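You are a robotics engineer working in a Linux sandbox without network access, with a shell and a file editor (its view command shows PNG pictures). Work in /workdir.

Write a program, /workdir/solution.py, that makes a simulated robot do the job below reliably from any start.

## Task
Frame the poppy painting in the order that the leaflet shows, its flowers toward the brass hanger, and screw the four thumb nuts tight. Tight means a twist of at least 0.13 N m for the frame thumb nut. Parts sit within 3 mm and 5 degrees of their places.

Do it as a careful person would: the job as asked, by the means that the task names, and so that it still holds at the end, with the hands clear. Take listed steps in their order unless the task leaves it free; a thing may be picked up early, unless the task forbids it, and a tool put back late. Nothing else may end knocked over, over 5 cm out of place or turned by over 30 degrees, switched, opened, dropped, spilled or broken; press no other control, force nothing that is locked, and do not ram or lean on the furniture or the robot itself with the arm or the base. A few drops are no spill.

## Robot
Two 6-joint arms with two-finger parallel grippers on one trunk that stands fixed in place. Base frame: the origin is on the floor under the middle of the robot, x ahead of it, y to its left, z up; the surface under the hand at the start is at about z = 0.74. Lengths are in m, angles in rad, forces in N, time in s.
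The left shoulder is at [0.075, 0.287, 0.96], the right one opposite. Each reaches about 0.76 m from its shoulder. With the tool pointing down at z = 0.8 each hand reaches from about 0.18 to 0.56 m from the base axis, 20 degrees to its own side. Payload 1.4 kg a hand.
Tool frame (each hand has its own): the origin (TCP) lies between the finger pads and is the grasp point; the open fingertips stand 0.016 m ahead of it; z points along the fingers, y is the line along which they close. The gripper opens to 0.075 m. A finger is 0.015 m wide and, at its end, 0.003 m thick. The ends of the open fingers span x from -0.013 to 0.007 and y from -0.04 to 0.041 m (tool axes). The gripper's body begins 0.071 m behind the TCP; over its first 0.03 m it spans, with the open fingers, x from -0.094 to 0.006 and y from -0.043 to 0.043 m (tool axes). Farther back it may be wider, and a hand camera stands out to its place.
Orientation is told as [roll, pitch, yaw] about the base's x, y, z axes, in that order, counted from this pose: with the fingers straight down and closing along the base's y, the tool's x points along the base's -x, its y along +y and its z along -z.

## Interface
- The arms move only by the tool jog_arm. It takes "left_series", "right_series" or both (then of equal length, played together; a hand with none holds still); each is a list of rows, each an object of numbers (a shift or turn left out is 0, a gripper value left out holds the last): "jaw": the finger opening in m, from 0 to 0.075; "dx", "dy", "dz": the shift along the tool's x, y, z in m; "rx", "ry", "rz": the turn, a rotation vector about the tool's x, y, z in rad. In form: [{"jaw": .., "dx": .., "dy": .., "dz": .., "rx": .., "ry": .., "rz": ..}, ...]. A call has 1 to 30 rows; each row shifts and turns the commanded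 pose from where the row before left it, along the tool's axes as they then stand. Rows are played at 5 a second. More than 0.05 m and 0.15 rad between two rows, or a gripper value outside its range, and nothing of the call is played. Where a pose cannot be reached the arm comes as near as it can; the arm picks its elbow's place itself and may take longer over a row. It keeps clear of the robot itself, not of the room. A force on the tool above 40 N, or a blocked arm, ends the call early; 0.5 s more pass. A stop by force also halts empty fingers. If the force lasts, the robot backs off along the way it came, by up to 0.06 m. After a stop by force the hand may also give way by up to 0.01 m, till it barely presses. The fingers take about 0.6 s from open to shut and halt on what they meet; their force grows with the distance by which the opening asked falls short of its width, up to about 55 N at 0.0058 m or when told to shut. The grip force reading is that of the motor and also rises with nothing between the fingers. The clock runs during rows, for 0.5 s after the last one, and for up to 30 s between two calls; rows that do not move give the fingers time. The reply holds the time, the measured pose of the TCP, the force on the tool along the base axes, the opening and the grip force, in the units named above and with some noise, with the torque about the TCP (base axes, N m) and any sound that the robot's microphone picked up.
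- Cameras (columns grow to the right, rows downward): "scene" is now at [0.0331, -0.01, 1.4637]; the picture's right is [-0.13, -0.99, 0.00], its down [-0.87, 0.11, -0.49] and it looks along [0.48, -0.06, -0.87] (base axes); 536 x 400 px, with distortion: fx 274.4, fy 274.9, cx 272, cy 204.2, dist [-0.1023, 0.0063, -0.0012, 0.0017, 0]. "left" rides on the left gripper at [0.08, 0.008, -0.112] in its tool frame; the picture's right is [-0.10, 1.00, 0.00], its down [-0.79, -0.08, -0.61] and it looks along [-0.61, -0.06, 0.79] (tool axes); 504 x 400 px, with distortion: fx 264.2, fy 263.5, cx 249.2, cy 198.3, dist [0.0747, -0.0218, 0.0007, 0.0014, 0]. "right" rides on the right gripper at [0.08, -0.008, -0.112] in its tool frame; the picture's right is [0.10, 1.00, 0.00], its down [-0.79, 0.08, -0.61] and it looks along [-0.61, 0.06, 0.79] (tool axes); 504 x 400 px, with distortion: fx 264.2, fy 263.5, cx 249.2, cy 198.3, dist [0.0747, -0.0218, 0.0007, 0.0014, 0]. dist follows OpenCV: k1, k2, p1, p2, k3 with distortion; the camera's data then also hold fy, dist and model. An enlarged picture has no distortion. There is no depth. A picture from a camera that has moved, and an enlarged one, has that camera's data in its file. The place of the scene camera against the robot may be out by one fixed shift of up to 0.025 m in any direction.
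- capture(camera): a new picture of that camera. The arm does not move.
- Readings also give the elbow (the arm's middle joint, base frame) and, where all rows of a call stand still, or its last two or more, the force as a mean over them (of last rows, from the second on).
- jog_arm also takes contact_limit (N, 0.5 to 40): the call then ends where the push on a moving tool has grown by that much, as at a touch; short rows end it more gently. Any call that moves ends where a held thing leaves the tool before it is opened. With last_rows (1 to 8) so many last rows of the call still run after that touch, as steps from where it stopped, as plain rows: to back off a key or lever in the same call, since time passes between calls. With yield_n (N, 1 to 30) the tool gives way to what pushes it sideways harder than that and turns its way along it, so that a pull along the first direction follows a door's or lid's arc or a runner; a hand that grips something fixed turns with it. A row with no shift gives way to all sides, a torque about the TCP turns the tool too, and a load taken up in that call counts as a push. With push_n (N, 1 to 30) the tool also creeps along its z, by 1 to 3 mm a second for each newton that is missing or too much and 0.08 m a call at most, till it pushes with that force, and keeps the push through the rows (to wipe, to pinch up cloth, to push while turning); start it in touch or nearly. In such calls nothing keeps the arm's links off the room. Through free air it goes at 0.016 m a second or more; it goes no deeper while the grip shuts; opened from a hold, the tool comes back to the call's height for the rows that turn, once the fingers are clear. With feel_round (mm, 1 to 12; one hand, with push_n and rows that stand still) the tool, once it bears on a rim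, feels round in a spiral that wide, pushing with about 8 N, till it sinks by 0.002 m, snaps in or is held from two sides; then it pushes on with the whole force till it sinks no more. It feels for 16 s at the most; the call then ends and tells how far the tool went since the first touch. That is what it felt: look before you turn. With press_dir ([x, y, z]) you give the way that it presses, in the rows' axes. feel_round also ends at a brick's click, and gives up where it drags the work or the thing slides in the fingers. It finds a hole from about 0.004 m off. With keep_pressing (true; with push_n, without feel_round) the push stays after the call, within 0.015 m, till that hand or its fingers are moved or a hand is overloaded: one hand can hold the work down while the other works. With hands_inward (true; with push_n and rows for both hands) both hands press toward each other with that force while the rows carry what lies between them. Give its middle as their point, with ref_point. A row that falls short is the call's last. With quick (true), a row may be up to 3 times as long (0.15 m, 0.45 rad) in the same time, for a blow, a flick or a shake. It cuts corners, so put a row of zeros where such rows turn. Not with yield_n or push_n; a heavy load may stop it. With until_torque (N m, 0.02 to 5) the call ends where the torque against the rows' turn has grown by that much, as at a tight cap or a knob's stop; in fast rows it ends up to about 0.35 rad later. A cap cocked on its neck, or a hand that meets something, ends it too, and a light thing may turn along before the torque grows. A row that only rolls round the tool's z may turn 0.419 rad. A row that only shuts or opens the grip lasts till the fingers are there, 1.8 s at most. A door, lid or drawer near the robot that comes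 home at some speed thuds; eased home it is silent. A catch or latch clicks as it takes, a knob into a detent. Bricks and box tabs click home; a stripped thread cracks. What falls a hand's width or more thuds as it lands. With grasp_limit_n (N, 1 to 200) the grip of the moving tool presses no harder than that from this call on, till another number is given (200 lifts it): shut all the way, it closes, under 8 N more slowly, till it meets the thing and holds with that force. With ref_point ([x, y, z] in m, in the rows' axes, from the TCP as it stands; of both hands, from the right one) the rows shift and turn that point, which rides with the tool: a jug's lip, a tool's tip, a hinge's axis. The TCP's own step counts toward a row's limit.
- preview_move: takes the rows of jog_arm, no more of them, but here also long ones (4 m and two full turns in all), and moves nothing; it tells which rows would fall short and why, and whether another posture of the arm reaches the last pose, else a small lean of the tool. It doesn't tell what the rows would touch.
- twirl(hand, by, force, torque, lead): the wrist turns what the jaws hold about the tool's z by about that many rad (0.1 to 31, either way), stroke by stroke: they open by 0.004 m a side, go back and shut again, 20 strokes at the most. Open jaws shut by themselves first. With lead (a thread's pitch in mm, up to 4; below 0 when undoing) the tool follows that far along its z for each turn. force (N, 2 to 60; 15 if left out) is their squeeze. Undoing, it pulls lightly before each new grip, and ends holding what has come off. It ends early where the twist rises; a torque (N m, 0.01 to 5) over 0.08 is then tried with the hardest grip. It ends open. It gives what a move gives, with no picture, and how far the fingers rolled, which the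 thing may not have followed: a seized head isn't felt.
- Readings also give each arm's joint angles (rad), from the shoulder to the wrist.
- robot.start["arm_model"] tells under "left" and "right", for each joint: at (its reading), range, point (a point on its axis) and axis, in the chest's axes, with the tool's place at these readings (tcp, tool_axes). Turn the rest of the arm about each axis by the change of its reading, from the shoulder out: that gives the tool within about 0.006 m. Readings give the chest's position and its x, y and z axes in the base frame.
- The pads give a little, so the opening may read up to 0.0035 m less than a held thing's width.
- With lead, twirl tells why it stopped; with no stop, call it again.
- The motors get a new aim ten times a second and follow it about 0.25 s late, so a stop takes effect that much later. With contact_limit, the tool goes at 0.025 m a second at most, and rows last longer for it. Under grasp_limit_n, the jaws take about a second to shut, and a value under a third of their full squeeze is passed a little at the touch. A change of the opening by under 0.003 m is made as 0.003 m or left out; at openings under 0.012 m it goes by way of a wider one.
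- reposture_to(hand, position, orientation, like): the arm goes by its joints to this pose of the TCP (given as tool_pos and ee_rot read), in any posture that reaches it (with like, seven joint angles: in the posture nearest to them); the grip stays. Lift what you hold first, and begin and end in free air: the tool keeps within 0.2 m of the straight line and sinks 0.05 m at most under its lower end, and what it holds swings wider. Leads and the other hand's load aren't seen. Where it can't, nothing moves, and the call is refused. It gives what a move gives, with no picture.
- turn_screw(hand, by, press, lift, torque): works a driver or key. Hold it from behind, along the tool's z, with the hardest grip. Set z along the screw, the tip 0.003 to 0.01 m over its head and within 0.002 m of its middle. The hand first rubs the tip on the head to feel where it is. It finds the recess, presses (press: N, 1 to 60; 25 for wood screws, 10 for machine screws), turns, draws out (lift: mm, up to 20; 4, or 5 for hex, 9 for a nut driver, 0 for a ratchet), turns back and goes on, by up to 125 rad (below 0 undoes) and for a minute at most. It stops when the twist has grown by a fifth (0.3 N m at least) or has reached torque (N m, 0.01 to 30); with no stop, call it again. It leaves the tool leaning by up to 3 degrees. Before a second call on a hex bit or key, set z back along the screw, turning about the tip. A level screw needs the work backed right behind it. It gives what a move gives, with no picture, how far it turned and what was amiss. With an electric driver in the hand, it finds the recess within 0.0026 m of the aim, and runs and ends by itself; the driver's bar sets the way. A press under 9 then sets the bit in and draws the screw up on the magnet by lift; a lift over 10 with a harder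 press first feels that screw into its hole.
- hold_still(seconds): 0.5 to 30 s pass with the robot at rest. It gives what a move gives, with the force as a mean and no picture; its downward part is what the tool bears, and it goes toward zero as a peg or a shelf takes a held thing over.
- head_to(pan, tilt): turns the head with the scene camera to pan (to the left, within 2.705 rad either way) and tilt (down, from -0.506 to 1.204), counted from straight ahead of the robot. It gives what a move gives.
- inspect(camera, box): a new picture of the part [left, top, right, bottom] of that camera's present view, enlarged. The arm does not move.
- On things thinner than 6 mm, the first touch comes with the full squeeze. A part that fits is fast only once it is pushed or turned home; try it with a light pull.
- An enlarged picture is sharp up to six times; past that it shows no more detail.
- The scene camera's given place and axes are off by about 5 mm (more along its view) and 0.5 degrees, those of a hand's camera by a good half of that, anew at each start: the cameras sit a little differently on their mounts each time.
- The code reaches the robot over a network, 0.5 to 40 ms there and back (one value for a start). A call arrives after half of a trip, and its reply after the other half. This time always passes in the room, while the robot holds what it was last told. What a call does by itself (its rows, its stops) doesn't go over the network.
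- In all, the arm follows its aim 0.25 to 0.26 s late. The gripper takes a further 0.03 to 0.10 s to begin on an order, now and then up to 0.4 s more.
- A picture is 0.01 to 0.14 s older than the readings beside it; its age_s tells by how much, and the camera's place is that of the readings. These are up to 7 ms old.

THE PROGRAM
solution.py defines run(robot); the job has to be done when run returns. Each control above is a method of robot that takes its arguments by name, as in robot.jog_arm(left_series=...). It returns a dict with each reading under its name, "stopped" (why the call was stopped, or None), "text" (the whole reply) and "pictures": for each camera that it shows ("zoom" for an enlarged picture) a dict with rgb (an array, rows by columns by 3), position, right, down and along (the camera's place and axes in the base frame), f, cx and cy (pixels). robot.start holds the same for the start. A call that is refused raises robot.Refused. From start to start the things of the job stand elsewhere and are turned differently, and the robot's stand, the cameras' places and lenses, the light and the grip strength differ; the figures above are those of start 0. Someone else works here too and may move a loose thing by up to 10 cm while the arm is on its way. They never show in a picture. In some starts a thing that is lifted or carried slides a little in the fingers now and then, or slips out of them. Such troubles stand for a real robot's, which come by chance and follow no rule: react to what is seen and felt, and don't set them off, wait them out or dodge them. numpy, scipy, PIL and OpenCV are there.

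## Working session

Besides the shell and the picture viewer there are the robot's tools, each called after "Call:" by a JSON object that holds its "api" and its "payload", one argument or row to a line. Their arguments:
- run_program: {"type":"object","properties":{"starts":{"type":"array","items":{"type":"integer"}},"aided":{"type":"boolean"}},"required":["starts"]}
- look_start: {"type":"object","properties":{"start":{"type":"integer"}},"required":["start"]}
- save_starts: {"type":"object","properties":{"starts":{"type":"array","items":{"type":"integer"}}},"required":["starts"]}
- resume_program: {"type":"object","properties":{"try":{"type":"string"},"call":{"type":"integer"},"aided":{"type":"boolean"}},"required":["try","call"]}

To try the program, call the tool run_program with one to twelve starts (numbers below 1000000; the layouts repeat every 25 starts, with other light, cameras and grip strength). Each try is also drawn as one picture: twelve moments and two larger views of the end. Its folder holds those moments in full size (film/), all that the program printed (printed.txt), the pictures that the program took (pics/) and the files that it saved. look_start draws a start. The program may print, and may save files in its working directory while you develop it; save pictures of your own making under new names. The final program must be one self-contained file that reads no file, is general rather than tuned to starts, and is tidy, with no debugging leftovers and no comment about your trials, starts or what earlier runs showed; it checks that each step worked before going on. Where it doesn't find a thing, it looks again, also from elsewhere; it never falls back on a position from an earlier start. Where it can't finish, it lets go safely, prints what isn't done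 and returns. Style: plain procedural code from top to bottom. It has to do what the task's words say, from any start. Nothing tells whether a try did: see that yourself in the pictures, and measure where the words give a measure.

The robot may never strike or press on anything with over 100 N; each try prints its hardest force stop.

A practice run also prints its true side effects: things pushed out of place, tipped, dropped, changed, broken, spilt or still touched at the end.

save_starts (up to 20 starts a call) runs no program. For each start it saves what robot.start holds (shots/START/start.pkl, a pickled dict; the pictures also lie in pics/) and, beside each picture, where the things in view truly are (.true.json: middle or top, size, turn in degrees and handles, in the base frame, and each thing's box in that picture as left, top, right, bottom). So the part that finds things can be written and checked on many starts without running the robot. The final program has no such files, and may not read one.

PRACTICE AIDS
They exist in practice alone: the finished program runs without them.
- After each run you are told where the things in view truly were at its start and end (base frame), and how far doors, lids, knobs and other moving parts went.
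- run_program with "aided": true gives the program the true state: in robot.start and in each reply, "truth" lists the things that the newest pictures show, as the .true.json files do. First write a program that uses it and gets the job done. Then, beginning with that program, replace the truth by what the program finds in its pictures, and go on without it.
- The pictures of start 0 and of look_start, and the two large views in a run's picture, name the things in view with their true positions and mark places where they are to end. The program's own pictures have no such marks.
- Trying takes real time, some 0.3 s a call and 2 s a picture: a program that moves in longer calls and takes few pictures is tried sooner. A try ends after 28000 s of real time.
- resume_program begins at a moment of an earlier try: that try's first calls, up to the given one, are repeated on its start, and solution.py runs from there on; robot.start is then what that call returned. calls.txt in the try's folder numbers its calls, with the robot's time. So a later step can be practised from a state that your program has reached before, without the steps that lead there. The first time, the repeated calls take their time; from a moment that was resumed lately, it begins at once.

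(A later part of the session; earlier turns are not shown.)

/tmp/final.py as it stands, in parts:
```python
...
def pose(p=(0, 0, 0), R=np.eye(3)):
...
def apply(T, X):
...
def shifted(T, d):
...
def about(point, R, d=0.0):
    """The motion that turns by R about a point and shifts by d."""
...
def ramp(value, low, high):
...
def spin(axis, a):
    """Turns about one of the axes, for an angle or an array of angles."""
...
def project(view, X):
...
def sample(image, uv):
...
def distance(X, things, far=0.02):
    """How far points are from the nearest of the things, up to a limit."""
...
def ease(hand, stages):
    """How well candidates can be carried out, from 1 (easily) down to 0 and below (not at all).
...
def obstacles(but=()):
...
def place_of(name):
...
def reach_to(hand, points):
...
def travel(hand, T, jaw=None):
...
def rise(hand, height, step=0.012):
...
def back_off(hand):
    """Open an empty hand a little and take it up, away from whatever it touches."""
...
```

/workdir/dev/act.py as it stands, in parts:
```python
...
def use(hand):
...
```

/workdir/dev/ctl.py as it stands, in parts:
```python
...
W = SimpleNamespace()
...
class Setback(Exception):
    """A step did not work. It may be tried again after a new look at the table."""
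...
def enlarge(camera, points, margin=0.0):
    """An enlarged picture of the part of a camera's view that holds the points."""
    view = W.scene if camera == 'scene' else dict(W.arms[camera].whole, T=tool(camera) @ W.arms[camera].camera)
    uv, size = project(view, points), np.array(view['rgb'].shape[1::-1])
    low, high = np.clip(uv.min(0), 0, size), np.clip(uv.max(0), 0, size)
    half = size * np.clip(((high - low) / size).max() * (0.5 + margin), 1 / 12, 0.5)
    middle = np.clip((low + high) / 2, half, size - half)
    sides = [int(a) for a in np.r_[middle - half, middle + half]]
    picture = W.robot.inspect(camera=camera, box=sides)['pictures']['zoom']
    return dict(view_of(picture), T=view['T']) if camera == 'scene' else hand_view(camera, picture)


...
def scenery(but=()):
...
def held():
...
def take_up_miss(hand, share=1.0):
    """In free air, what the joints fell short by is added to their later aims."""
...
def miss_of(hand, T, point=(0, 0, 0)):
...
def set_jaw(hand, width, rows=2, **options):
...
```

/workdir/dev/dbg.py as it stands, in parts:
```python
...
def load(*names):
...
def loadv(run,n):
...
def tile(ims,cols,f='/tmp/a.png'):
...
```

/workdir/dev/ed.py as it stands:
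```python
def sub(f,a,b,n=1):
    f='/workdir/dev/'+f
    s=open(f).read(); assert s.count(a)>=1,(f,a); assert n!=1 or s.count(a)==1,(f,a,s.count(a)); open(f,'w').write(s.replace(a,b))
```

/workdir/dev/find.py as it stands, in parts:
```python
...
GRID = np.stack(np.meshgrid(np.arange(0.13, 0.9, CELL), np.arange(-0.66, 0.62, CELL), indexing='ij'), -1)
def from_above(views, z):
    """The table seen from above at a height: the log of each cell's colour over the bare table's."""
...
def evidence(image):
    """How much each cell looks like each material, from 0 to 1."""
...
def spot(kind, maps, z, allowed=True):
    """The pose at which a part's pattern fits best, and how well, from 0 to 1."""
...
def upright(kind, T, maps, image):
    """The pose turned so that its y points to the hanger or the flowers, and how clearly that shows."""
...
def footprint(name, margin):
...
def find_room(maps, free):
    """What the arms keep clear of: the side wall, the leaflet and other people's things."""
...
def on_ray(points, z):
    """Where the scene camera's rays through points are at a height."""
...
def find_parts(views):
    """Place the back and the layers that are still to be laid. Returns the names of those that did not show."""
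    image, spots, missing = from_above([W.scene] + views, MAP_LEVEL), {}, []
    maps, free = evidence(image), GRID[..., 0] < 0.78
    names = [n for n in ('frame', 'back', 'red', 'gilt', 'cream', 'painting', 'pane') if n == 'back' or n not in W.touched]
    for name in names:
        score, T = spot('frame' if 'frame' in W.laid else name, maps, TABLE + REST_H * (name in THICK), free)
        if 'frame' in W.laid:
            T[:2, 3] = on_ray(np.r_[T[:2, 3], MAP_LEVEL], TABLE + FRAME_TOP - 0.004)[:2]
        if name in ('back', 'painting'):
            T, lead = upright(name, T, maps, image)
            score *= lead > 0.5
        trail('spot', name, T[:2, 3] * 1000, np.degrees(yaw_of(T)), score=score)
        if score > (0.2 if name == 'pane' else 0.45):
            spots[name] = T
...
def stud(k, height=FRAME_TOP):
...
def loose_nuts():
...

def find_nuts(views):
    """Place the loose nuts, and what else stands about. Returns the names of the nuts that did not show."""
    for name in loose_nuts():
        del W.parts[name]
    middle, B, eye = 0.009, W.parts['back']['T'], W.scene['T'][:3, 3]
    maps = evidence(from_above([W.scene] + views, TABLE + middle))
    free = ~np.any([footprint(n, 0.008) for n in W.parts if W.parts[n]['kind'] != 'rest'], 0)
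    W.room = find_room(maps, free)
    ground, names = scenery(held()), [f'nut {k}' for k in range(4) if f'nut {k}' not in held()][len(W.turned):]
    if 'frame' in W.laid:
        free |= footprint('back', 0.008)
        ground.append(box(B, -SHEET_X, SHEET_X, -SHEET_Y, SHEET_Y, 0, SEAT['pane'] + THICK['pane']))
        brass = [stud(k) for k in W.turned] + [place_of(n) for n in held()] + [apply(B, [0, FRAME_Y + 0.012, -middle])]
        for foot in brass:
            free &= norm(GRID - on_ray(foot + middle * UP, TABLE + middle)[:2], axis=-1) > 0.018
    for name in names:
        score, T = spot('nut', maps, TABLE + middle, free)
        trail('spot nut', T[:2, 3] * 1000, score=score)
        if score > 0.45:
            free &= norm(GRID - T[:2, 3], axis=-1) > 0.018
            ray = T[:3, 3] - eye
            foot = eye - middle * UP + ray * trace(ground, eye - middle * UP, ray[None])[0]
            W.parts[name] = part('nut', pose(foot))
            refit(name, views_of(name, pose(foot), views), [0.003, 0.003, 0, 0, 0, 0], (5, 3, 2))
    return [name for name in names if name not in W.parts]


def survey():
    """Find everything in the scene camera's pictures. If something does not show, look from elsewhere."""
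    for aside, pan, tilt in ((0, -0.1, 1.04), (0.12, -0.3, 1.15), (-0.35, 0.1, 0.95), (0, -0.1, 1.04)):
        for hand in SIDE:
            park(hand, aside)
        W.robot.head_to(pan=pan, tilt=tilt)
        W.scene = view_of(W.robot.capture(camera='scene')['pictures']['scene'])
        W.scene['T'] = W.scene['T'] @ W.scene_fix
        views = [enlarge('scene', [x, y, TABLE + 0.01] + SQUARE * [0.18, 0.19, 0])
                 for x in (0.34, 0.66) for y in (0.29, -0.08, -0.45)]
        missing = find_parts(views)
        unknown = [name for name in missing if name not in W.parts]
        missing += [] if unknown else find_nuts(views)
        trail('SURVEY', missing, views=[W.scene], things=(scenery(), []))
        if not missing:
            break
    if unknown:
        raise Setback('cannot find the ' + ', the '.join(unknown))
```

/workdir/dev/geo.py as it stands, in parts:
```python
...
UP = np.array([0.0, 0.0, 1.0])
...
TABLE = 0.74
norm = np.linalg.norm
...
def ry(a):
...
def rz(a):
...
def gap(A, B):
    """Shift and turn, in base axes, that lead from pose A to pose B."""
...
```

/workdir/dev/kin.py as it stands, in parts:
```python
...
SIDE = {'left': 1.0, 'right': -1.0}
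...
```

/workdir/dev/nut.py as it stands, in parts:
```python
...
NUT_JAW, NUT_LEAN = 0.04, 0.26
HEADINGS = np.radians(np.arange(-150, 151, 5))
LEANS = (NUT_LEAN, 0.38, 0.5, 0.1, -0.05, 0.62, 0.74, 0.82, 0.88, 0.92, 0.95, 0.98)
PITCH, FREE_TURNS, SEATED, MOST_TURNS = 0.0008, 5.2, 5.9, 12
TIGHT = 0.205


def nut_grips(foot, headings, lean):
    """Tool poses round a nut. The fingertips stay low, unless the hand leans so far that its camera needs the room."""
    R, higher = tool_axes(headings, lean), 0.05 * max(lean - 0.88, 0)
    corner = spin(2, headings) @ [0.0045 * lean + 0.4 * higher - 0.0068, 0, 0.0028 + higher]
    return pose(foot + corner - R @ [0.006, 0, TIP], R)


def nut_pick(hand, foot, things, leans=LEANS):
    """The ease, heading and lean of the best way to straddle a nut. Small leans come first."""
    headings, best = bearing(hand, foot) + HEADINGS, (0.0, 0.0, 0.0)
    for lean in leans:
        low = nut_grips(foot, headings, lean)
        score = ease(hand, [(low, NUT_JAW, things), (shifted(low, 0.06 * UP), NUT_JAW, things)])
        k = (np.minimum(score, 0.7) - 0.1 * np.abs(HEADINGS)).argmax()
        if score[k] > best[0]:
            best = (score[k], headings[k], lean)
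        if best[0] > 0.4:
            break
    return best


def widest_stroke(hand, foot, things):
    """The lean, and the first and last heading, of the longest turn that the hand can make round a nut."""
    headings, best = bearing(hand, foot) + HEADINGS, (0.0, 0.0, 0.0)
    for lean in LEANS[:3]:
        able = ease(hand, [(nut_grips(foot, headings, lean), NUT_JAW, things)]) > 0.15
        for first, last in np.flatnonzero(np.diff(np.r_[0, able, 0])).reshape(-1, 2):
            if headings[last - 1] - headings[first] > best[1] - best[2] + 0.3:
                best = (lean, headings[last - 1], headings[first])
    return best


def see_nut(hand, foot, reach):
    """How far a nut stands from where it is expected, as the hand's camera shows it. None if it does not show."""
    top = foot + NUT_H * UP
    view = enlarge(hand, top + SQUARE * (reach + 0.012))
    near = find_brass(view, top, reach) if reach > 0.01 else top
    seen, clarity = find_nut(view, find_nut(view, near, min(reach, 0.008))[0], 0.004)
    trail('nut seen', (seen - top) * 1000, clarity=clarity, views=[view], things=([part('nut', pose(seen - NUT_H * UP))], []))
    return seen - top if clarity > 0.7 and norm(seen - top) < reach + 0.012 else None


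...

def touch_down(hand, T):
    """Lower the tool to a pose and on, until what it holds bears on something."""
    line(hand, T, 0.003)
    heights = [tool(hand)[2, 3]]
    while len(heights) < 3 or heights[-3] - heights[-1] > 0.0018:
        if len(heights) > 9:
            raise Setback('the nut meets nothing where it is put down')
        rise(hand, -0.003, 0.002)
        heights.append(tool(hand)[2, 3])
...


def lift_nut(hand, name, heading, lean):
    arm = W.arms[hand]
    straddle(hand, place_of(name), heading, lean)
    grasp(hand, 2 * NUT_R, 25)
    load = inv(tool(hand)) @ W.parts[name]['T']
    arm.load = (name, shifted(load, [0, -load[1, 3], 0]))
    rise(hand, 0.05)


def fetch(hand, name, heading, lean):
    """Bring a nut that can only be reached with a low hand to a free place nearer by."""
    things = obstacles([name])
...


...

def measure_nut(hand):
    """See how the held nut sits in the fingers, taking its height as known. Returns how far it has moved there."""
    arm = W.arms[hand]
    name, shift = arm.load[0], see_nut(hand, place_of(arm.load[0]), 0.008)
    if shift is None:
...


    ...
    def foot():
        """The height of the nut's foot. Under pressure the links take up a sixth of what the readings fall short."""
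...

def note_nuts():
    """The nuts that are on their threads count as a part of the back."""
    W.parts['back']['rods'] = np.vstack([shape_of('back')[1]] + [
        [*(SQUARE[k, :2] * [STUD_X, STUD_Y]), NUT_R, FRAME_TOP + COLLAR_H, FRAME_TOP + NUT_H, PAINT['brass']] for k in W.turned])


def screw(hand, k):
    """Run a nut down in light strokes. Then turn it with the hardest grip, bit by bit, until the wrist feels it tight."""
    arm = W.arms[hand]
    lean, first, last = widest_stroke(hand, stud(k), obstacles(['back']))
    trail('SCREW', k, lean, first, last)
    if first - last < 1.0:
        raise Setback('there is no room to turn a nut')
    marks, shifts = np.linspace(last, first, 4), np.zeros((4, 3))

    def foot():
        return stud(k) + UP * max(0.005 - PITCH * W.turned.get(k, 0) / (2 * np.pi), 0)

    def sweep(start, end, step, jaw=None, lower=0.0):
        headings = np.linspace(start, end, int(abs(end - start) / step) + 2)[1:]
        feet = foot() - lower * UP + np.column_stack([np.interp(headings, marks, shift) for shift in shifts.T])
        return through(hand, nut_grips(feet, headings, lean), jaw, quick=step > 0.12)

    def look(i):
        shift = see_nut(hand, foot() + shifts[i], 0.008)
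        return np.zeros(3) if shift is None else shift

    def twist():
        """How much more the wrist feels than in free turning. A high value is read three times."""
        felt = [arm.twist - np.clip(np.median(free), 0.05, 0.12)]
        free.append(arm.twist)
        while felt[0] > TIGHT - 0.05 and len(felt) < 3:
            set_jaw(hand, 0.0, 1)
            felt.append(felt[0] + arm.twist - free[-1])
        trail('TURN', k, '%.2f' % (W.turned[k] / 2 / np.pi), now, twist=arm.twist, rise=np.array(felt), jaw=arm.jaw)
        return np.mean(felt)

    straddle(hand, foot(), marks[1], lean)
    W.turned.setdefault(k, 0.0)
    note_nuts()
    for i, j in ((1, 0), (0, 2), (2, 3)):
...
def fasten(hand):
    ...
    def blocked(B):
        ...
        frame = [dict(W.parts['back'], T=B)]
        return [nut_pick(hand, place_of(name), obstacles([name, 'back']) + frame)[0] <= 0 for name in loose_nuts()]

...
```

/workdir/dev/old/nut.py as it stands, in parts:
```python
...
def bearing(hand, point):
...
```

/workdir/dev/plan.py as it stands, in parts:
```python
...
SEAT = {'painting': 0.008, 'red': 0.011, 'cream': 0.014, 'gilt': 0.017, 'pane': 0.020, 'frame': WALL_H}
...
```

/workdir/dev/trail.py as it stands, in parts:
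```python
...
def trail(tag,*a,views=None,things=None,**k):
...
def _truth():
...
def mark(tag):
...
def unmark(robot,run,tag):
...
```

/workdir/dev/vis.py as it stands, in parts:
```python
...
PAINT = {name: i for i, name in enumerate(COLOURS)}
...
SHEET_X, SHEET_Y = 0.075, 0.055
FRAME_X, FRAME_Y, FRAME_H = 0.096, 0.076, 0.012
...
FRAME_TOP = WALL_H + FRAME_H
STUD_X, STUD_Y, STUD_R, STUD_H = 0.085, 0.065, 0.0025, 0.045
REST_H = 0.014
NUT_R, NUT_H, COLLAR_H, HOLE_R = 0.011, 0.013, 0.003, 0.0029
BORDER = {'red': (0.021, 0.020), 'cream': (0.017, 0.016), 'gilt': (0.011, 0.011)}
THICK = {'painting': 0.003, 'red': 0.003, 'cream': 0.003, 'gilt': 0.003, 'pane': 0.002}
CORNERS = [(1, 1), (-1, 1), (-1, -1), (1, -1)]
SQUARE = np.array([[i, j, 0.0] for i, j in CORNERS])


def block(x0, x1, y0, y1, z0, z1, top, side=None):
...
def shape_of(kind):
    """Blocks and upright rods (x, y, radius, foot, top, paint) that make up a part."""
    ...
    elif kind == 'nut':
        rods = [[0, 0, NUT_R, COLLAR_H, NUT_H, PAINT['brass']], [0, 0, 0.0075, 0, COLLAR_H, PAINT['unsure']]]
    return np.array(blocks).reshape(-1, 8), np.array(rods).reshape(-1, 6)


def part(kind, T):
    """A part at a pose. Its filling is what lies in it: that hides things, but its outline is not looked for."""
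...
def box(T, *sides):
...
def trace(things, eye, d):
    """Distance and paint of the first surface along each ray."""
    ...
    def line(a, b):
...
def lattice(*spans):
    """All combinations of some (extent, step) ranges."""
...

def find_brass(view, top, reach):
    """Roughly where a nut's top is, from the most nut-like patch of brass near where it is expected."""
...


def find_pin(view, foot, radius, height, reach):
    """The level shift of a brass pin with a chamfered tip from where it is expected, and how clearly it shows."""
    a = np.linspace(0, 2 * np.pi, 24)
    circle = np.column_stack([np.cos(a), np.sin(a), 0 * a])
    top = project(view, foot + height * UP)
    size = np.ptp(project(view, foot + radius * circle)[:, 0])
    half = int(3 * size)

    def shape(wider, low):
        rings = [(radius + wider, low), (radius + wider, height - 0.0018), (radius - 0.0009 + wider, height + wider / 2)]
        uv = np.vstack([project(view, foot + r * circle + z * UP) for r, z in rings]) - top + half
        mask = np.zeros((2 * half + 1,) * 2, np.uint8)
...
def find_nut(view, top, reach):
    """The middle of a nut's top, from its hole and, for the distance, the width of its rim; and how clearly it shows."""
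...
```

View /tmp/a.png

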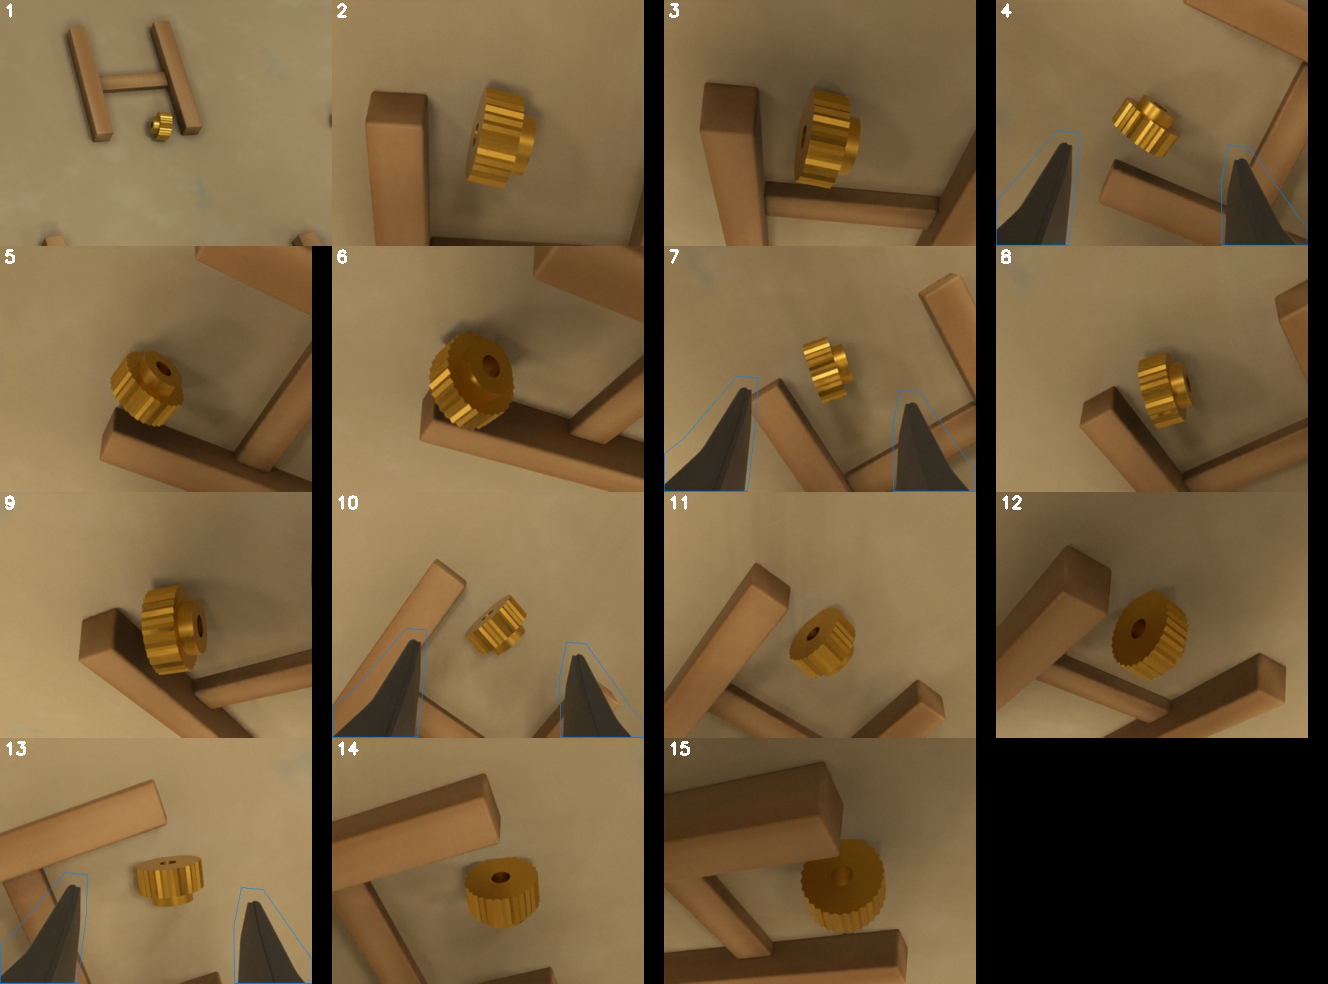

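```bash
cd /workdir/dev; cat > m1.py <<'E'


def match_nut(view, poses, reach):
    """Of some poses of a nut, the one whose outline and hole fit best when shifted across the line of sight; and how well."""
    eye, middle, step = view['T'][:3, 3], apply(poses[0], [0, 0, NUT_H / 2]), 0.0003
    axes, half = np.linalg.svd([middle - eye])[2], int((reach + 0.018) / step)
    shifts = np.dstack(np.mgrid[-half:half + 1, -half:half + 1][::-1]) * step @ axes[1:]
    r, g, b = np.moveaxis(np.log(sample(view['rgb'], project(view, middle + shifts)) + 6), -1, 0)
    brass = ramp(g - b - np.median(g - b), 0.15, 0.45)
    dark = ramp(cv2.medianBlur((g * 40).astype(np.uint8), 41) / 40 - g, 0.1, 0.6)
    brass = np.maximum(brass, dark * (cv2.blur(brass, (41, 41)) > 0.5))
    a = np.linspace(0, 2 * np.pi, 40)

    def drum(T, radius, *heights):
        X = apply(T, np.vstack([np.column_stack([radius * np.cos(a), radius * np.sin(a), z + 0 * a]) for z in heights])) - eye
        uv = X @ axes[1:].T / (X @ axes[:1].T) * (axes[0] @ (middle - eye)) / step + 70
        return cv2.fillConvexPoly(np.zeros((141, 141), np.uint8), cv2.convexHull((uv * 16).astype(np.int32)), 1, 8, 4)

    def contrast(image, mask, width):
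        kernel = cv2.getStructuringElement(cv2.MORPH_ELLIPSE, (2 * width + 1,) * 2)
        inside, outside = mask - cv2.erode(mask, kernel), cv2.dilate(mask, kernel) - mask
        return cv2.filter2D(image, -1, inside / max(inside.sum(), 1) - outside / max(outside.sum(), 1))

    best = (0.0, poses[0])
    for T in poses:
        facing = T[:3, 2] @ (eye - middle) / norm(eye - middle)
        score = contrast(brass, drum(T, NUT_R, COLLAR_H, NUT_H) | drum(T, COLLAR_R, 0, COLLAR_H), 8)
        score += 0.25 * min(abs(facing) / 0.4, 1) * (contrast(dark, drum(T, HOLE_R, NUT_H * (facing > 0)), 6) - 0.5)
        score *= norm(shifts, axis=-1) < reach
        if score.max() > best[0]:
            best = (score.max(), shifted(T, shifts.reshape(-1, 3)[score.argmax()]))
    return best[1], best[0]


def ways_to_lie(foot):
    """A nut's poses over a point: upright, upside down, and on its rim with its top toward any side."""
    rims = [pose(foot + NUT_R * UP, rz(a) @ ry(np.pi / 2)) @ pose(-0.008 * UP) for a in np.arange(36) * np.pi / 18]
    return [pose(foot), pose(foot + NUT_H * UP, ry(np.pi))] + rims
E
cat > t43.py <<'E'
from dbg import *
import re,time
g=load('geo','kin','vis','m1'); g['COLLAR_R']=float(sys.argv[1]); g['COLLAR_H']=float(sys.argv[2]); globals().update(g)
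def show(v,T):
    im=np.clip(v['rgb'],0,255).astype(np.uint8)[:,:,::-1].copy(); a=np.linspace(0,6.284,40)
    for r,z in ((NUT_R,COLLAR_H),(NUT_R,NUT_H),(COLLAR_R,0),(HOLE_R,NUT_H*(T[:3,2]@(v['T'][:3,3]-T[:3,3])>0))):
        cv2.polylines(im,[(project(v,apply(T,np.column_stack([r*np.cos(a),r*np.sin(a),z+0*a])))*16).astype(np.int32)],True,(255,255,0),1,cv2.LINE_AA,4)
    c=project(v,apply(T,[0,0,0.007])).astype(int); return cv2.getRectSubPix(im,(240,240),tuple(map(float,c)))
def cls(T): return 'up' if T[2,2]>.5 else 'down' if T[2,2]<-.5 else '%.0f'%np.degrees(np.arctan2(T[1,2],T[0,2]))
ims=[]
if __name__=='__main__':
  for n in range(1,16):
    tag,a,views,th,tools=loadv('041_start116',n); v=views[0]; P=ways_to_lie(np.r_[a[-1][:2]/1000,TABLE]); t=time.time()
    T,s=match_nut(v,P,0.02); t=time.time()-t
    sc=np.array([match_nut(v,[p],0.02)[1] for p in P]); k=sc.argmax()
    print(n,cls(T),round(float(s),2),'up/down',sc[:2].round(2),'opp',sc[2+(k-2+18)%36].round(2),'%.1fs'%t); ims.append(show(v,T))
  tile(ims,5)
E
python3 t43.py 0.0065 0.0035
```

```text
1 -110 0.81 up/down [0.28 0.27] opp 0.56 0.4s
2 -100 0.72 up/down [0.3  0.32] opp 0.52 0.4s
3 -100 0.76 up/down [0.25 0.27] opp 0.54 0.4s
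4 -100 0.74 up/down [0.28 0.3 ] opp 0.55 0.4s
5 -100 0.8 up/down [0.5  0.53] opp 0.53 0.4s
6 -100 0.8 up/down [0.53 0.54] opp 0.63 0.4s
7 -100 0.8 up/down [0.31 0.3 ] opp 0.59 0.4s
8 -110 0.79 up/down [0.27 0.3 ] opp 0.58 0.4s
9 -100 0.72 up/down [0.34 0.37] opp 0.47 0.4s
10 -100 0.64 up/down [0.33 0.34] opp 0.51 0.4s
11 -100 0.93 up/down [0.4  0.43] opp 0.58 0.4s
12 -100 0.89 up/down [0.57 0.61] opp 0.64 0.4s
13 -100 0.7 up/down [0.36 0.38] opp 0.51 0.4s
14 -100 0.89 up/down [0.5  0.53] opp 0.62 0.4s
15 -20 0.57 up/down [0.5  0.54] opp 0.47 0.4s
```

View /tmp/a.png

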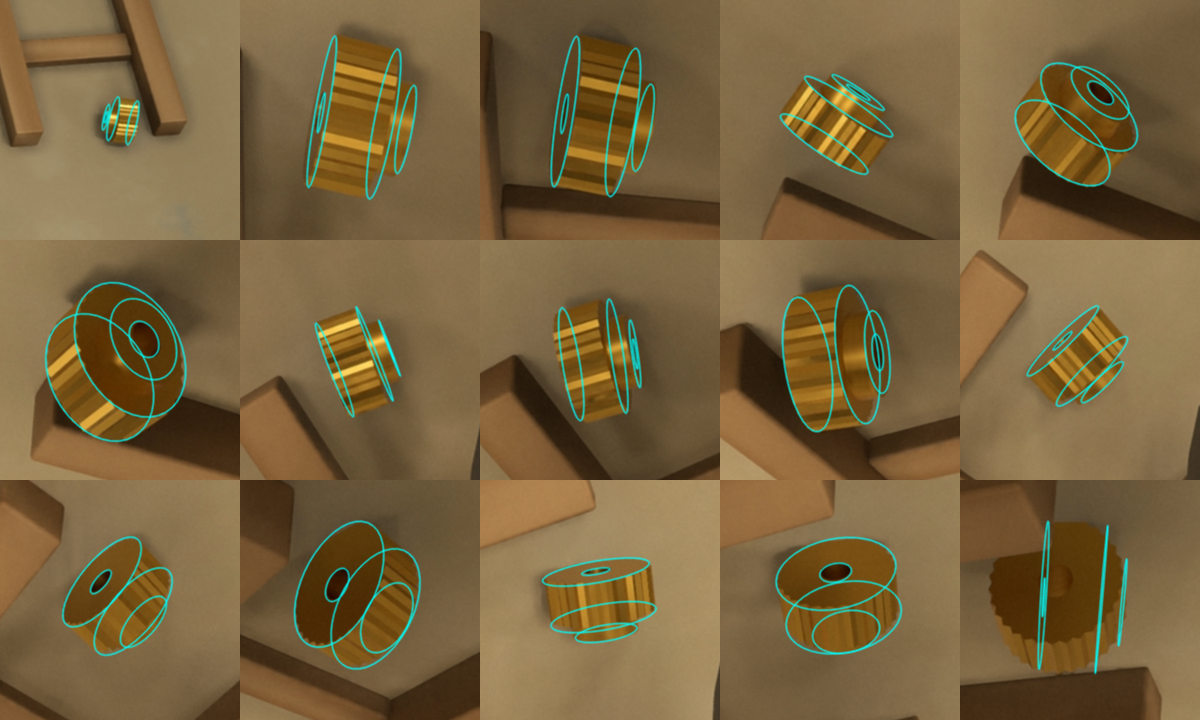

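```bash
cd /workdir/dev; for p in "0.006 0.004" "0.0065 0.004" "0.006 0.003" "0.0055 0.004"; do echo $p $(python3 t43.py $p | awk 'NR<15{s+=$3}END{print s/14}'); done; cat > t44.py <<'E'
import sys; sys.argv=['',0.006,0.004]
from t43 import *
bad=[];S=[]
for run in sorted(glob.glob('/workdir/runs/040_*')):
    lines=open(run+'/trail.txt').read().split('\n'); run=run.split('/')[-1]
    for i,l in enumerate(lines):
        if 'nut seen' in l and 'travel' in lines[i-1]:
            n=int(l.split('pic=')[1]); tag,a,views,th,tools=loadv(run,n); v=views[0]
            found=th[0][0]['T'][:3,3]; foot=found-a[0]/1000; P=ways_to_lie(foot)
            T,s=match_nut(v,P,0.02); s0=match_nut(v,P[:1],0.02)[1]; s1=match_nut(v,P[1:],0.02)[1]
            ray=found-v['T'][:3,3]; ray/=norm(ray); d=T[:3,3]-found; d-=ray*(d@ray)
            S.append((s0,s1,norm(d)*1000))
            if cls(T)!='up' or norm(d)>0.0012 or s0-s1<0.06 or s0<0.6: print(run,n,cls(T),'%.2f %.2f %.1f'%S[-1],l.split(']')[-1],'on stud' if foot[2]>0.76 else ''); ims.append(show(v,T))
S=np.array(S); print(len(S),np.percentile(S,[5,50,95],axis=0),np.percentile(S[:,0]-S[:,1],[5,50,95]))
tile(ims[:20],5)
E
python3 t44.py
```

```text
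0.006 0.004 0.802857
0.0065 0.004 0.807857
0.006 0.003 0.752143
0.0055 0.004 0.791429
040_start107 285 -70 0.01 0.17 11.1  clarity=0.5722 pic=285 on stud
040_start107 290 -70 0.01 0.17 11.0  clarity=0.5222 pic=290 on stud
040_start107 295 -70 0.00 0.16 10.9  clarity=0.5972 pic=295 on stud
040_start107 300 -70 0.01 0.17 11.0  clarity=0.5694 pic=300 on stud
040_start117 267 110 0.15 0.35 8.5  clarity=0.9778 pic=267 on stud
105 [[0.7672 0.6658 0.0456]
 [0.9328 0.8205 0.1443]
 [1.0072 0.8497 0.5159]] [0.0638 0.1056 0.197 ]
```

View /tmp/a.png

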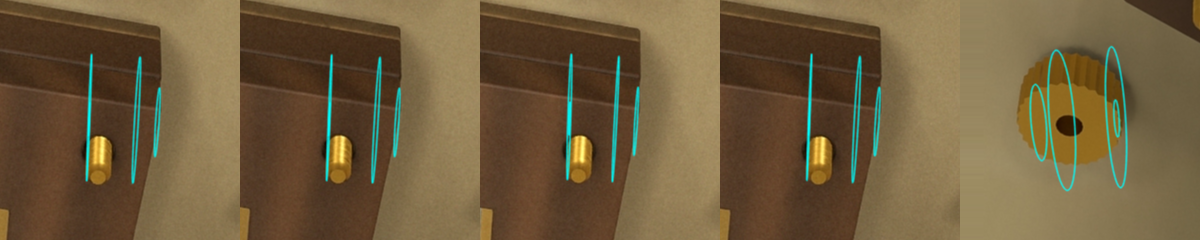

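```bash
cd /workdir/dev; cat > e44.py <<'E'
from ed import sub
def cut(f,a,b,new):
    f='/workdir/dev/'+f; s=open(f).read(); i=s.index(a); j=s.index(b,i); open(f,'w').write(s[:i]+new+s[j:])
sub('vis.py','NUT_R, NUT_H, COLLAR_H, HOLE_R = 0.011, 0.013, 0.003, 0.0029','NUT_R, NUT_H, COLLAR_R, COLLAR_H, HOLE_R = 0.011, 0.013, 0.0062, 0.004, 0.0029\nNUT_MIDDLE = (COLLAR_H + NUT_H) / 2 * UP')
sub('vis.py',"[0, 0, 0.0075, 0, COLLAR_H","[0, 0, COLLAR_R, 0, COLLAR_H")
cut('vis.py','def find_brass(','def find_pin(','''def match_nut(view, poses, reach):
    """Of some poses of a nut, the one whose outline and hole fit best when shifted across the line of sight; and how well.

    The first pose is slightly preferred.
    """
    eye, middle, step = view['T'][:3, 3], apply(poses[0], NUT_MIDDLE), 0.0003
    axes, half = np.linalg.svd([middle - eye])[2], int((reach + 0.018) / step)
    shifts = np.dstack(np.mgrid[-half:half + 1, -half:half + 1][::-1]) * step @ axes[1:]
    _, g, b = np.moveaxis(np.log(sample(view['rgb'], project(view, middle + shifts)) + 6), -1, 0)
    brass = ramp(g - b - np.median(g - b), 0.15, 0.45)
    dark = ramp(cv2.medianBlur((g * 40).astype(np.uint8), 41) / 40 - g, 0.1, 0.6)
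    brass = np.maximum(brass, dark * (cv2.blur(brass, (41, 41)) > 0.5))

    def drum(T, radius, *heights):
        X = apply(T, np.vstack([radius * CIRCLE + z * UP for z in heights])) - eye
        uv = X @ axes[1:].T / (X @ axes[:1].T) * (axes[0] @ (middle - eye)) / step + 70
        return cv2.fillConvexPoly(np.zeros((141, 141), np.uint8), cv2.convexHull((uv * 16).astype(np.int32)), 1, 8, 4)

    def contrast(image, mask, width):
        kernel = cv2.getStructuringElement(cv2.MORPH_ELLIPSE, (2 * width + 1,) * 2)
        inside, outside = mask - cv2.erode(mask, kernel), cv2.dilate(mask, kernel) - mask
        return cv2.filter2D(image, -1, inside / max(inside.sum(), 1) - outside / outside.sum())

    best = (poses[0], 0.0)
    for k, T in enumerate(poses):
        facing = T[:3, 2] @ (eye - middle) / norm(eye - middle)
        score = contrast(brass, drum(T, NUT_R, COLLAR_H, NUT_H) | drum(T, COLLAR_R, 0, COLLAR_H), 8) + 0.02 * (k == 0)
        score += 0.25 * min(abs(facing) / 0.4, 1) * (contrast(dark, drum(T, HOLE_R, NUT_H * (facing > 0)), 6) - 0.5)
        score *= norm(shifts, axis=-1) < reach
        if score.max() > best[1]:
            best = (shifted(T, shifts.reshape(-1, 3)[score.argmax()]), score.max())
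    return best


''')
sub('vis.py','''    a = np.linspace(0, 2 * np.pi, 24)
    circle = np.column_stack([np.cos(a), np.sin(a), 0 * a])
''','')
sub('vis.py','radius * circle)','radius * CIRCLE)')
sub('vis.py','r * circle + z','r * CIRCLE + z')
sub('vis.py',"SQUARE = np.array([[i, j, 0.0] for i, j in CORNERS])\n","SQUARE = np.array([[i, j, 0.0] for i, j in CORNERS])\nCIRCLE = np.array([rz(k * np.pi / 18)[:, 0] for k in range(36)])\n")
# survey
cut('find.py','def find_nuts(','def survey(','''def note_nuts():
    """The nuts that are on their threads count as a part of the back."""
    W.parts['back']['rods'] = np.vstack([shape_of('back')[1]] + [
        [*(SQUARE[k, :2] * [STUD_X, STUD_Y]), NUT_R, FRAME_TOP + COLLAR_H, FRAME_TOP + NUT_H, PAINT['brass']] for k in W.turned])


def nut_at(foot, reach):
    """The pose of the nut that the scene camera shows near a point: upright, upside down or on its rim. Or None."""
    poses = [pose(foot), pose(foot + NUT_H * UP, ry(np.pi))]
    poses += [pose(foot + NUT_R * UP, rz(k * np.pi / 18) @ ry(np.pi / 2)) @ pose(-NUT_MIDDLE) for k in range(36)]
    view = enlarge('scene', foot)
    T, score = match_nut(view, poses, reach)
    height = next(P[2, 3] for P in poses if np.allclose(P[:3, :3], T[:3, :3]))
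    trail('nut at', foot * 1000, (on_ray(T[:3, 3], height) - foot) * 1000, T[:3, 2], np.array([match_nut(view, P, reach)[1] for P in (poses[:1], poses[1:2], poses[2:])]), score=score, views=[view], things=([part('nut', T)], []))
    return pose(on_ray(T[:3, 3], height), T[:3, :3]) if score > 0.5 else None


def find_nuts(views):
    """Place the loose nuts, and what else stands about. Returns the names of the nuts that did not show."""
    for name in loose_nuts():
        del W.parts[name]
    for k in [k for k in W.turned if k not in W.tight and nut_at(stud(k, FRAME_TOP + 0.003), 0.005) is None]:
        del W.turned[k]
        note_nuts()
    middle, B, eye = 0.009, W.parts['back']['T'], W.scene['T'][:3, 3]
    maps = evidence(from_above([W.scene] + views, TABLE + middle))
    free = ~np.any([footprint(n, 0.008) for n in W.parts if W.parts[n]['kind'] != 'rest'], 0)
    W.room = find_room(maps, free)
    ground, names = scenery(held()), [f'nut {k}' for k in range(4) if f'nut {k}' not in held()][len(W.turned):]
    if 'frame' in W.laid:
        free |= footprint('back', 0.008)
        ground.append(box(B, -SHEET_X, SHEET_X, -SHEET_Y, SHEET_Y, 0, SEAT['pane'] + THICK['pane']))
        brass = [stud(k) for k in W.turned] + [place_of(n) for n in held()] + [apply(B, [0, FRAME_Y + 0.012, -middle])]
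        for foot in brass:
            free &= norm(GRID - on_ray(foot + middle * UP, TABLE + middle)[:2], axis=-1) > 0.018
    for _ in range(12):
        score, T = spot('nut', maps, TABLE + middle, free)
        trail('spot nut', T[:2, 3] * 1000, score=score)
        if not names or score < 0.1:
            break
        ray = T[:3, 3] - eye
        T = nut_at(eye - middle * UP + ray * trace(ground, eye - middle * UP, ray[None])[0], 0.009)
        free &= norm(GRID - (eye + ray)[:2], axis=-1) > 0.01
        if T is not None:
            free &= norm(GRID - on_ray(apply(T, NUT_MIDDLE), TABLE + middle)[:2], axis=-1) > 0.016
            W.parts[names.pop()] = part('nut', T)
    return names


''')
sub('find.py','''    for name in names:
        score, T = spot('frame' if''','''    for name in names:
        score, T = spot('frame' if''')
cut('nut.py','def note_nuts(','def screw(','')
sub('ctl.py','''    uv, size = project(view, points), np.array''','''    uv, size = project(view, np.atleast_2d(points)), np.array''')
# grips
sub('nut.py','''LEANS = (NUT_LEAN, 0.38, 0.5, 0.1, -0.05, 0.62, 0.74, 0.82, 0.88, 0.92, 0.95, 0.98)
''','''LEANS = (NUT_LEAN, 0.38, 0.5, 0.1, -0.05, 0.62, 0.74, 0.82, 0.88, 0.92, 0.95, 0.98)
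SWINGS = {1: list(zip(LEANS, LEANS)), -1: [(-0.5, 0.9), (0.9, -0.5)],
          0: [(-0.2, 0.8), (0.1, 0.88), (0.7, -0.2), (0.4, -0.45), (0.9, 0.0), (-0.45, 0.5)]}
''')
sub('nut.py','''0.0028 + higher]''','''0.0028 + higher + 0.011 * max(-lean, 0)]''')
cut('nut.py','def nut_pick(','def widest_stroke','''def foot_of(T):
    """The point under a nut from which its grips are reckoned."""
    return apply(T, NUT_MIDDLE) - (NUT_MIDDLE if T[2, 2] > -0.5 else NUT_H * UP - NUT_MIDDLE)


def nut_pick(hand, name, things):
    """The ease and the heading of the best way to straddle a nut, and the leans to take it and to put it down with.

    These differ for a nut that is not upright. One that lies on its rim has to be taken along its axis.
    """
    T, best = W.parts[name]['T'], (0.0, 0.0, 0.0, 0.0)
    headings = bearing(hand, foot_of(T)) + HEADINGS
    for lean, later in SWINGS[round(T[2, 2])]:
        low = nut_grips(foot_of(T), headings, lean)
        askew = norm(T[:2, 2]) - np.sign(later - lean) * (np.cos(headings) * T[0, 2] + np.sin(headings) * T[1, 2])
        score = np.minimum(ease(hand, [(low, NUT_JAW, things), (shifted(low, 0.06 * UP), NUT_JAW, things)]), 1 - askew / 0.04)
        k = (np.minimum(score, 0.7) - 0.1 * np.abs(HEADINGS) - 10 * askew).argmax()
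        if score[k] > best[0]:
            best = (score[k], headings[k], lean, later)
        if best[0] > 0.4:
            break
    return best


''')
cut('nut.py','def see_nut(','def touch_down','''def see_nut(hand, T, reach):
    """How far a nut is from a pose, as the hand's camera shows it. None if it does not show.

    The top of an upright nut also tells its distance, unless it is seen from a low angle.
    """
    top = apply(T, NUT_H * UP)
    view = enlarge(hand, top + SQUARE * (reach + 0.012))
    ray = top - view['T'][:3, 3]
    rough, score = match_nut(view, [T], reach)
    if T[2, 2] < 0.5 or -ray[2] < 0.33 * norm(ray):
        trail('nut outline', gap(T, rough)[:3] * 1000, score=score, views=[view], things=([part('nut', rough)], []))
        return gap(T, rough)[:3] if score > 0.55 else None
    near = apply(rough, NUT_H * UP) if reach > 0.01 else top
    seen, clarity = find_nut(view, find_nut(view, near, min(reach, 0.008))[0], 0.004)
    trail('nut seen', (seen - top) * 1000, clarity=clarity, score=score, views=[view], things=([part('nut', pose(seen - NUT_H * UP))], []))
    return seen - top if clarity > 0.7 and norm(seen - top) < reach + 0.012 else None


def sight_nut(hand, T, reach):
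    """Make the hand's pose agree with a nut's. Returns whether the nut shows."""
    shift = see_nut(hand, T, reach)
    if shift is not None:
        W.arms[hand].fix = pose(-shift) @ W.arms[hand].fix
    return shift is not None


def straddle(hand, T, heading, lean):
    """Bring the open fingers down on either side of a nut at a pose."""
    grip = nut_grips(foot_of(T), heading, lean)
    use(hand)
    travel(hand, shifted(grip, 0.065 * UP), NUT_JAW)
    if not sight_nut(hand, T, 0.02):
        raise Setback('a nut is not where it was')
    for height in (0.016, 0.002):
        line(hand, shifted(grip, height * UP), 0.007)
        take_up_miss(hand, 0.8)
        sight_nut(hand, T, 0.008)
    line(hand, grip, 0.003)
    trail('straddle', miss_of(hand, grip) * 1000)


''')
sub('nut.py',"straddle(hand, place_of(name), heading, lean)","straddle(hand, W.parts[name]['T'], heading, lean)")
sub('nut.py',"shifted(load, [0, -load[1, 3], 0])","shifted(load, [0, -apply(load, NUT_MIDDLE)[1], 0])")
cut('nut.py','def fetch(','def measure_nut','''def fetch(hand, name, heading, lean, later):
    """Bring a nut to a free place within easy reach. A change of the lean turns it toward upright on the way."""
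    things = obstacles([name])
    places = np.r_[place_of(name)[:2], TABLE] + lattice((0.35, 0.025), (0.25, 0.025), (0, 1))
    places = places[(np.abs(reach_to(hand, places) - 0.44) < 0.08) & (np.abs(places[:, 1]) < 0.4)]
    places = places[distance(places + 0.005 * UP, things, 0.05) > 0.035][:, None]
    turns = np.arange(-3, 4) * 0.5
    headings = np.array([bearing(hand, place[0]) + turns for place in places])
    score = ease(hand, [(shifted(nut_grips(places, headings, angle), up * UP), NUT_JAW, things)
                        for angle in (later, NUT_LEAN) for up in (0, 0.06)])
    merit = np.minimum(score, 0.6) - norm(places - place_of(name), axis=-1) - 0.05 * np.abs(turns)
    i, j = np.unravel_index(merit.argmax(), merit.shape)
    trail('FETCH', name, lean, later, places[i] * 1000, turns[j], score[i, j])
    if score[i, j] <= 0:
        raise Setback('there is no room to put a nut down')
    lift_nut(hand, name, heading, lean)
    grip = nut_grips(places[i, 0], headings[i, j], later)
    travel(hand, shifted(grip, 0.04 * UP))
    touch_down(hand, shifted(grip, (0.002 if later == lean else 0.006) * UP))
    W.arms[hand].load = None
    set_jaw(hand, NUT_JAW, 3)
    rise(hand, 0.06)
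    survey()


def take_nut(hand):
    """Pick up a loose nut. Those near the frame go first, as they would be in the way."""
    for _ in range(6):
        picks = {name: nut_pick(hand, name, obstacles([name])) for name in loose_nuts()}
        names = [name for name in picks if picks[name][0] > 0]
        if not names:
            raise Setback('no loose nut is within reach')
        name = min(names, key=lambda name: (picks[name][2] != NUT_LEAN) + norm(place_of(name) - place_of('back')))
        trail('NUT', name, place_of(name) * 1000, W.parts[name]['T'][:3, 2], np.array(picks[name]))
        if picks[name][2] == NUT_LEAN:
            return lift_nut(hand, name, *picks[name][1:3])
        fetch(hand, name, *picks[name][1:])
    raise Setback('a nut could not be set upright within easy reach')


''')
sub('nut.py',"see_nut(hand, place_of(arm.load[0]), 0.008)","see_nut(hand, pose(place_of(arm.load[0])), 0.008)")
sub('nut.py',"see_nut(hand, foot() + shifts[i], 0.008)","see_nut(hand, pose(foot() + shifts[i]), 0.008)")
sub('nut.py',"straddle(hand, foot(), marks[1], lean)","straddle(hand, pose(foot()), marks[1], lean)")
sub('nut.py',"nut_pick(hand, place_of(name), obstacles([name, 'back']) + frame)","nut_pick(hand, name, obstacles([name, 'back']) + frame)")
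E
python3 e44.py; cat > exp31.py <<'E'

def tn():
    tr,B=_truth(); out=[t for t in tr if t['name']=='frame thumb nut']
    trail('TRUE nuts',[(t['centre'],t['yaw'],t['tilt']) for t in out]); return out
def odd():
    n=[n for n in loose_nuts() if W.parts[n]['T'][2,2]<0.5]; return n[0] if n else None
def run(robot):
    robot = unmark(robot, '040_start116', 'setback0')
    hand='right'
    try:
        for h in SIDE: back_off(h)
        survey(); tn()
        name=odd()
        # turn it the wrong way on purpose, to get one that is upside down
        T=W.parts[name]['T']; keep=T
        W.parts[name]['T']=T@pose(NUT_MIDDLE)@pose(R=spin(0,np.pi))@pose(-NUT_MIDDLE)
        p=nut_pick(hand,name,obstacles([name])); W.parts[name]['T']=keep
        trail('PICK',np.array(p)); fetch(hand,name,*p[1:]); tn(); mark('flipped')
        for _ in range(4):
            name=odd()
            if not name: break
            p=nut_pick(hand,name,obstacles([name])); trail('PICK',W.parts[name]['T'][:3,2],np.array(p)); fetch(hand,name,*p[1:]); tn()
    except Setback as t:
        trail('SETBACK',t); tn()
E
./mk.sh geo kin vis ctl plan act find shove lay nut trail main exp31; python3 chk.py
```

```text
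unused ['run']
dups {'view_of', 'run'}
```

Call:
{"api": "resume_program", "payload": {
  "try": "040_start116",
  "call": 408,
  "aided": true
}}

```text
start 116: the program ran to its end; ended at 707 s after 25 calls; force stops 0; side effects: fr rest0 is still touched; fr nut0 is still touched; picture: runs/042_start116/film.png
truly, at the start (base frame, m): frame back middle [0.508, -0.016, 0.763], turned -18.0 degrees; poppy painting middle [0.509, -0.302, 0.755], turned -97.0 degrees; red window mount middle [0.273, -0.003, 0.755], turned -90.0 degrees; cream window mount middle [0.295, -0.373, 0.755], turned -83.0 degrees; gilt slip middle [0.313, -0.182, 0.755], turned -86.0 degrees; acrylic pane middle [0.296, 0.239, 0.755], turned -84.0 degrees; walnut frame middle [0.57, 0.279, 0.746], turned 28.0 degrees; frame thumb nut middle [0.415, -0.424, 0.746], turned -48.0 degrees; frame thumb nut middle [0.413, -0.311, 0.746], turned 157.0 degrees; frame thumb nut middle [0.471, -0.515, 0.746], turned 107.0 degrees; frame thumb nut middle [0.448, -0.471, 0.746], turned 119.0 degrees; sheet rest middle [0.273, -0.003, 0.747], turned -90.0 degrees; sheet rest middle [0.313, -0.182, 0.747], turned -86.0 degrees; sheet rest middle [0.295, -0.373, 0.747], turned -83.0 degrees; sheet rest middle [0.509, -0.302, 0.747], turned -97.0 degrees; sheet rest middle [0.296, 0.239, 0.747], turned -84.0 degrees
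truly, at the end (base frame, m): frame back middle [0.501, -0.031, 0.763], turned -94.0 degrees; poppy painting middle [0.49, -0.03, 0.749], turned -94.0 degrees; red window mount middle [0.489, -0.03, 0.752], turned -94.0 degrees; cream window mount middle [0.489, -0.03, 0.755], turned 86.0 degrees; gilt slip middle [0.489, -0.03, 0.758], turned -94.0 degrees; acrylic pane middle [0.489, -0.029, 0.761], turned -94.0 degrees; walnut frame middle [0.489, -0.03, 0.769], turned -94.0 degrees; frame thumb nut middle [0.456, -0.325, 0.75], turned 0.0 degrees; frame thumb nut middle [0.419, -0.11, 0.782], turned 165.0 degrees; frame thumb nut middle [0.471, -0.515, 0.746], turned 107.0 degrees; frame thumb nut middle [0.448, -0.471, 0.746], turned 119.0 degrees; sheet rest middle [0.505, -0.303, 0.747], turned -91.0 degrees; sheet rest middle [0.295, -0.373, 0.747], turned -83.0 degrees; sheet rest middle [0.313, -0.182, 0.747], turned -86.0 degrees; sheet rest middle [0.296, 0.238, 0.747], turned -84.0 degrees; white box inner wall middle [0.383, -0.65, 0.741], turned to -0.0 degrees (shut 90.0, open 0.0)
truly, parts that move: white box inner wall turns from 90 (shut) to 0 (open) degrees: -0 at the start, -0 to -0 on the way, -0 at the end; white box right front ear turns from 90 (shut) to 0 (open) degrees: -0 at the start, -0 to -0 on the way, -0 at the end
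```

```bash
cd /workdir/dev; cat ../runs/042_start116/trail.txt | cut -c1-220; python3 show.py 042_start116 4 0.62 2-9
```

```text
[411 685s 4r] travel right [ 190. -470. 1000.] lift=0.0 room=0.002 margin=0.3325
[420 690s 10r] spot back [482.91 -27.62] -92.00000000000001 score=0.6825
[420 690s 11r] refit back [-0.01 -0.    0.    0.    0.   -0.03] share=0.9377 count=271 pic=1
[420 690s 11r] spot nut [ 466. -514.] score=0.844
[421 690s 13r] nut at [ 466. -514.  740.] [ 0.44  0.09 -0.  ] [0. 0. 1.] [0.93 0.76 0.75] score=0.9335 pic=2
[421 690s 13r] spot nut [ 442. -470.] score=0.775
[422 690s 14r] nut at [ 442. -470.  740.] [ 1.09 -0.28  0.  ] [0. 0. 1.] [0.93 0.77 0.74] score=0.9338 pic=3
[422 690s 14r] spot nut [ 452. -320.] score=0.2872
[423 690s 16r] nut at [ 452. -320.  740.] [ 2.08  7.65 11.  ] [-0.34 -0.94  0.  ] [0.32 0.31 0.78] score=0.7765 pic=4
[423 690s 16r] spot nut [ 452. -506.] score=0.126
[423 690s 16r] SURVEY []  pic=5
[424 690s 17r] TRUE nuts [([0.457, -0.32, 0.75], -13.0, 90), ([0.419, -0.11, 0.782], 165.0, 0), ([0.471, -0.515, 0.746], 107.0, 0), ([0.448, -0.471, 0.746], 119.0, 0)] 
[424 690s 17r] PICK [0. 0. 0. 0.] 
[424 690s 17r] FETCH nut 1 0.0 0.0 [[ 454.08 -387.35  740.  ]] 0.0 1.0 
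[424 690s 17r] travel right [ 450.37 -320.34  827.1 ] lift=0.0 room=0.002 margin=0.541
[426 700s 20r] nut outline [0.27 0.31 0.13] score=0.5966 pic=6
[428 702s 21r] nut outline [0. 0. 0.] score=0.5854 pic=7
[430 703s 22r] nut outline [-0.01  0.3   0.01] score=0.581 pic=8
[431 704s 23r] straddle [-0.34 -0.12 -6.    2.7   2.23  1.04] 
[432 707s 27r] jaw 0.0126 0.022 19.7 
[432 707s 27r] SETBACK the fingers did not close on the part 
[433 707s 28r] TRUE nuts [([0.456, -0.325, 0.75], 0.0, 90), ([0.419, -0.11, 0.782], 165.0, 0), ([0.471, -0.515, 0.746], 107.0, 0), ([0.448, -0.471, 0.746], 119.0, 0)] [ WARN:0@0.031] global loadsave.cpp:275 findDecoder imread_('/workdir/runs/042_start116/v009.jpg'): can't open/read file: check file path/integrity
```

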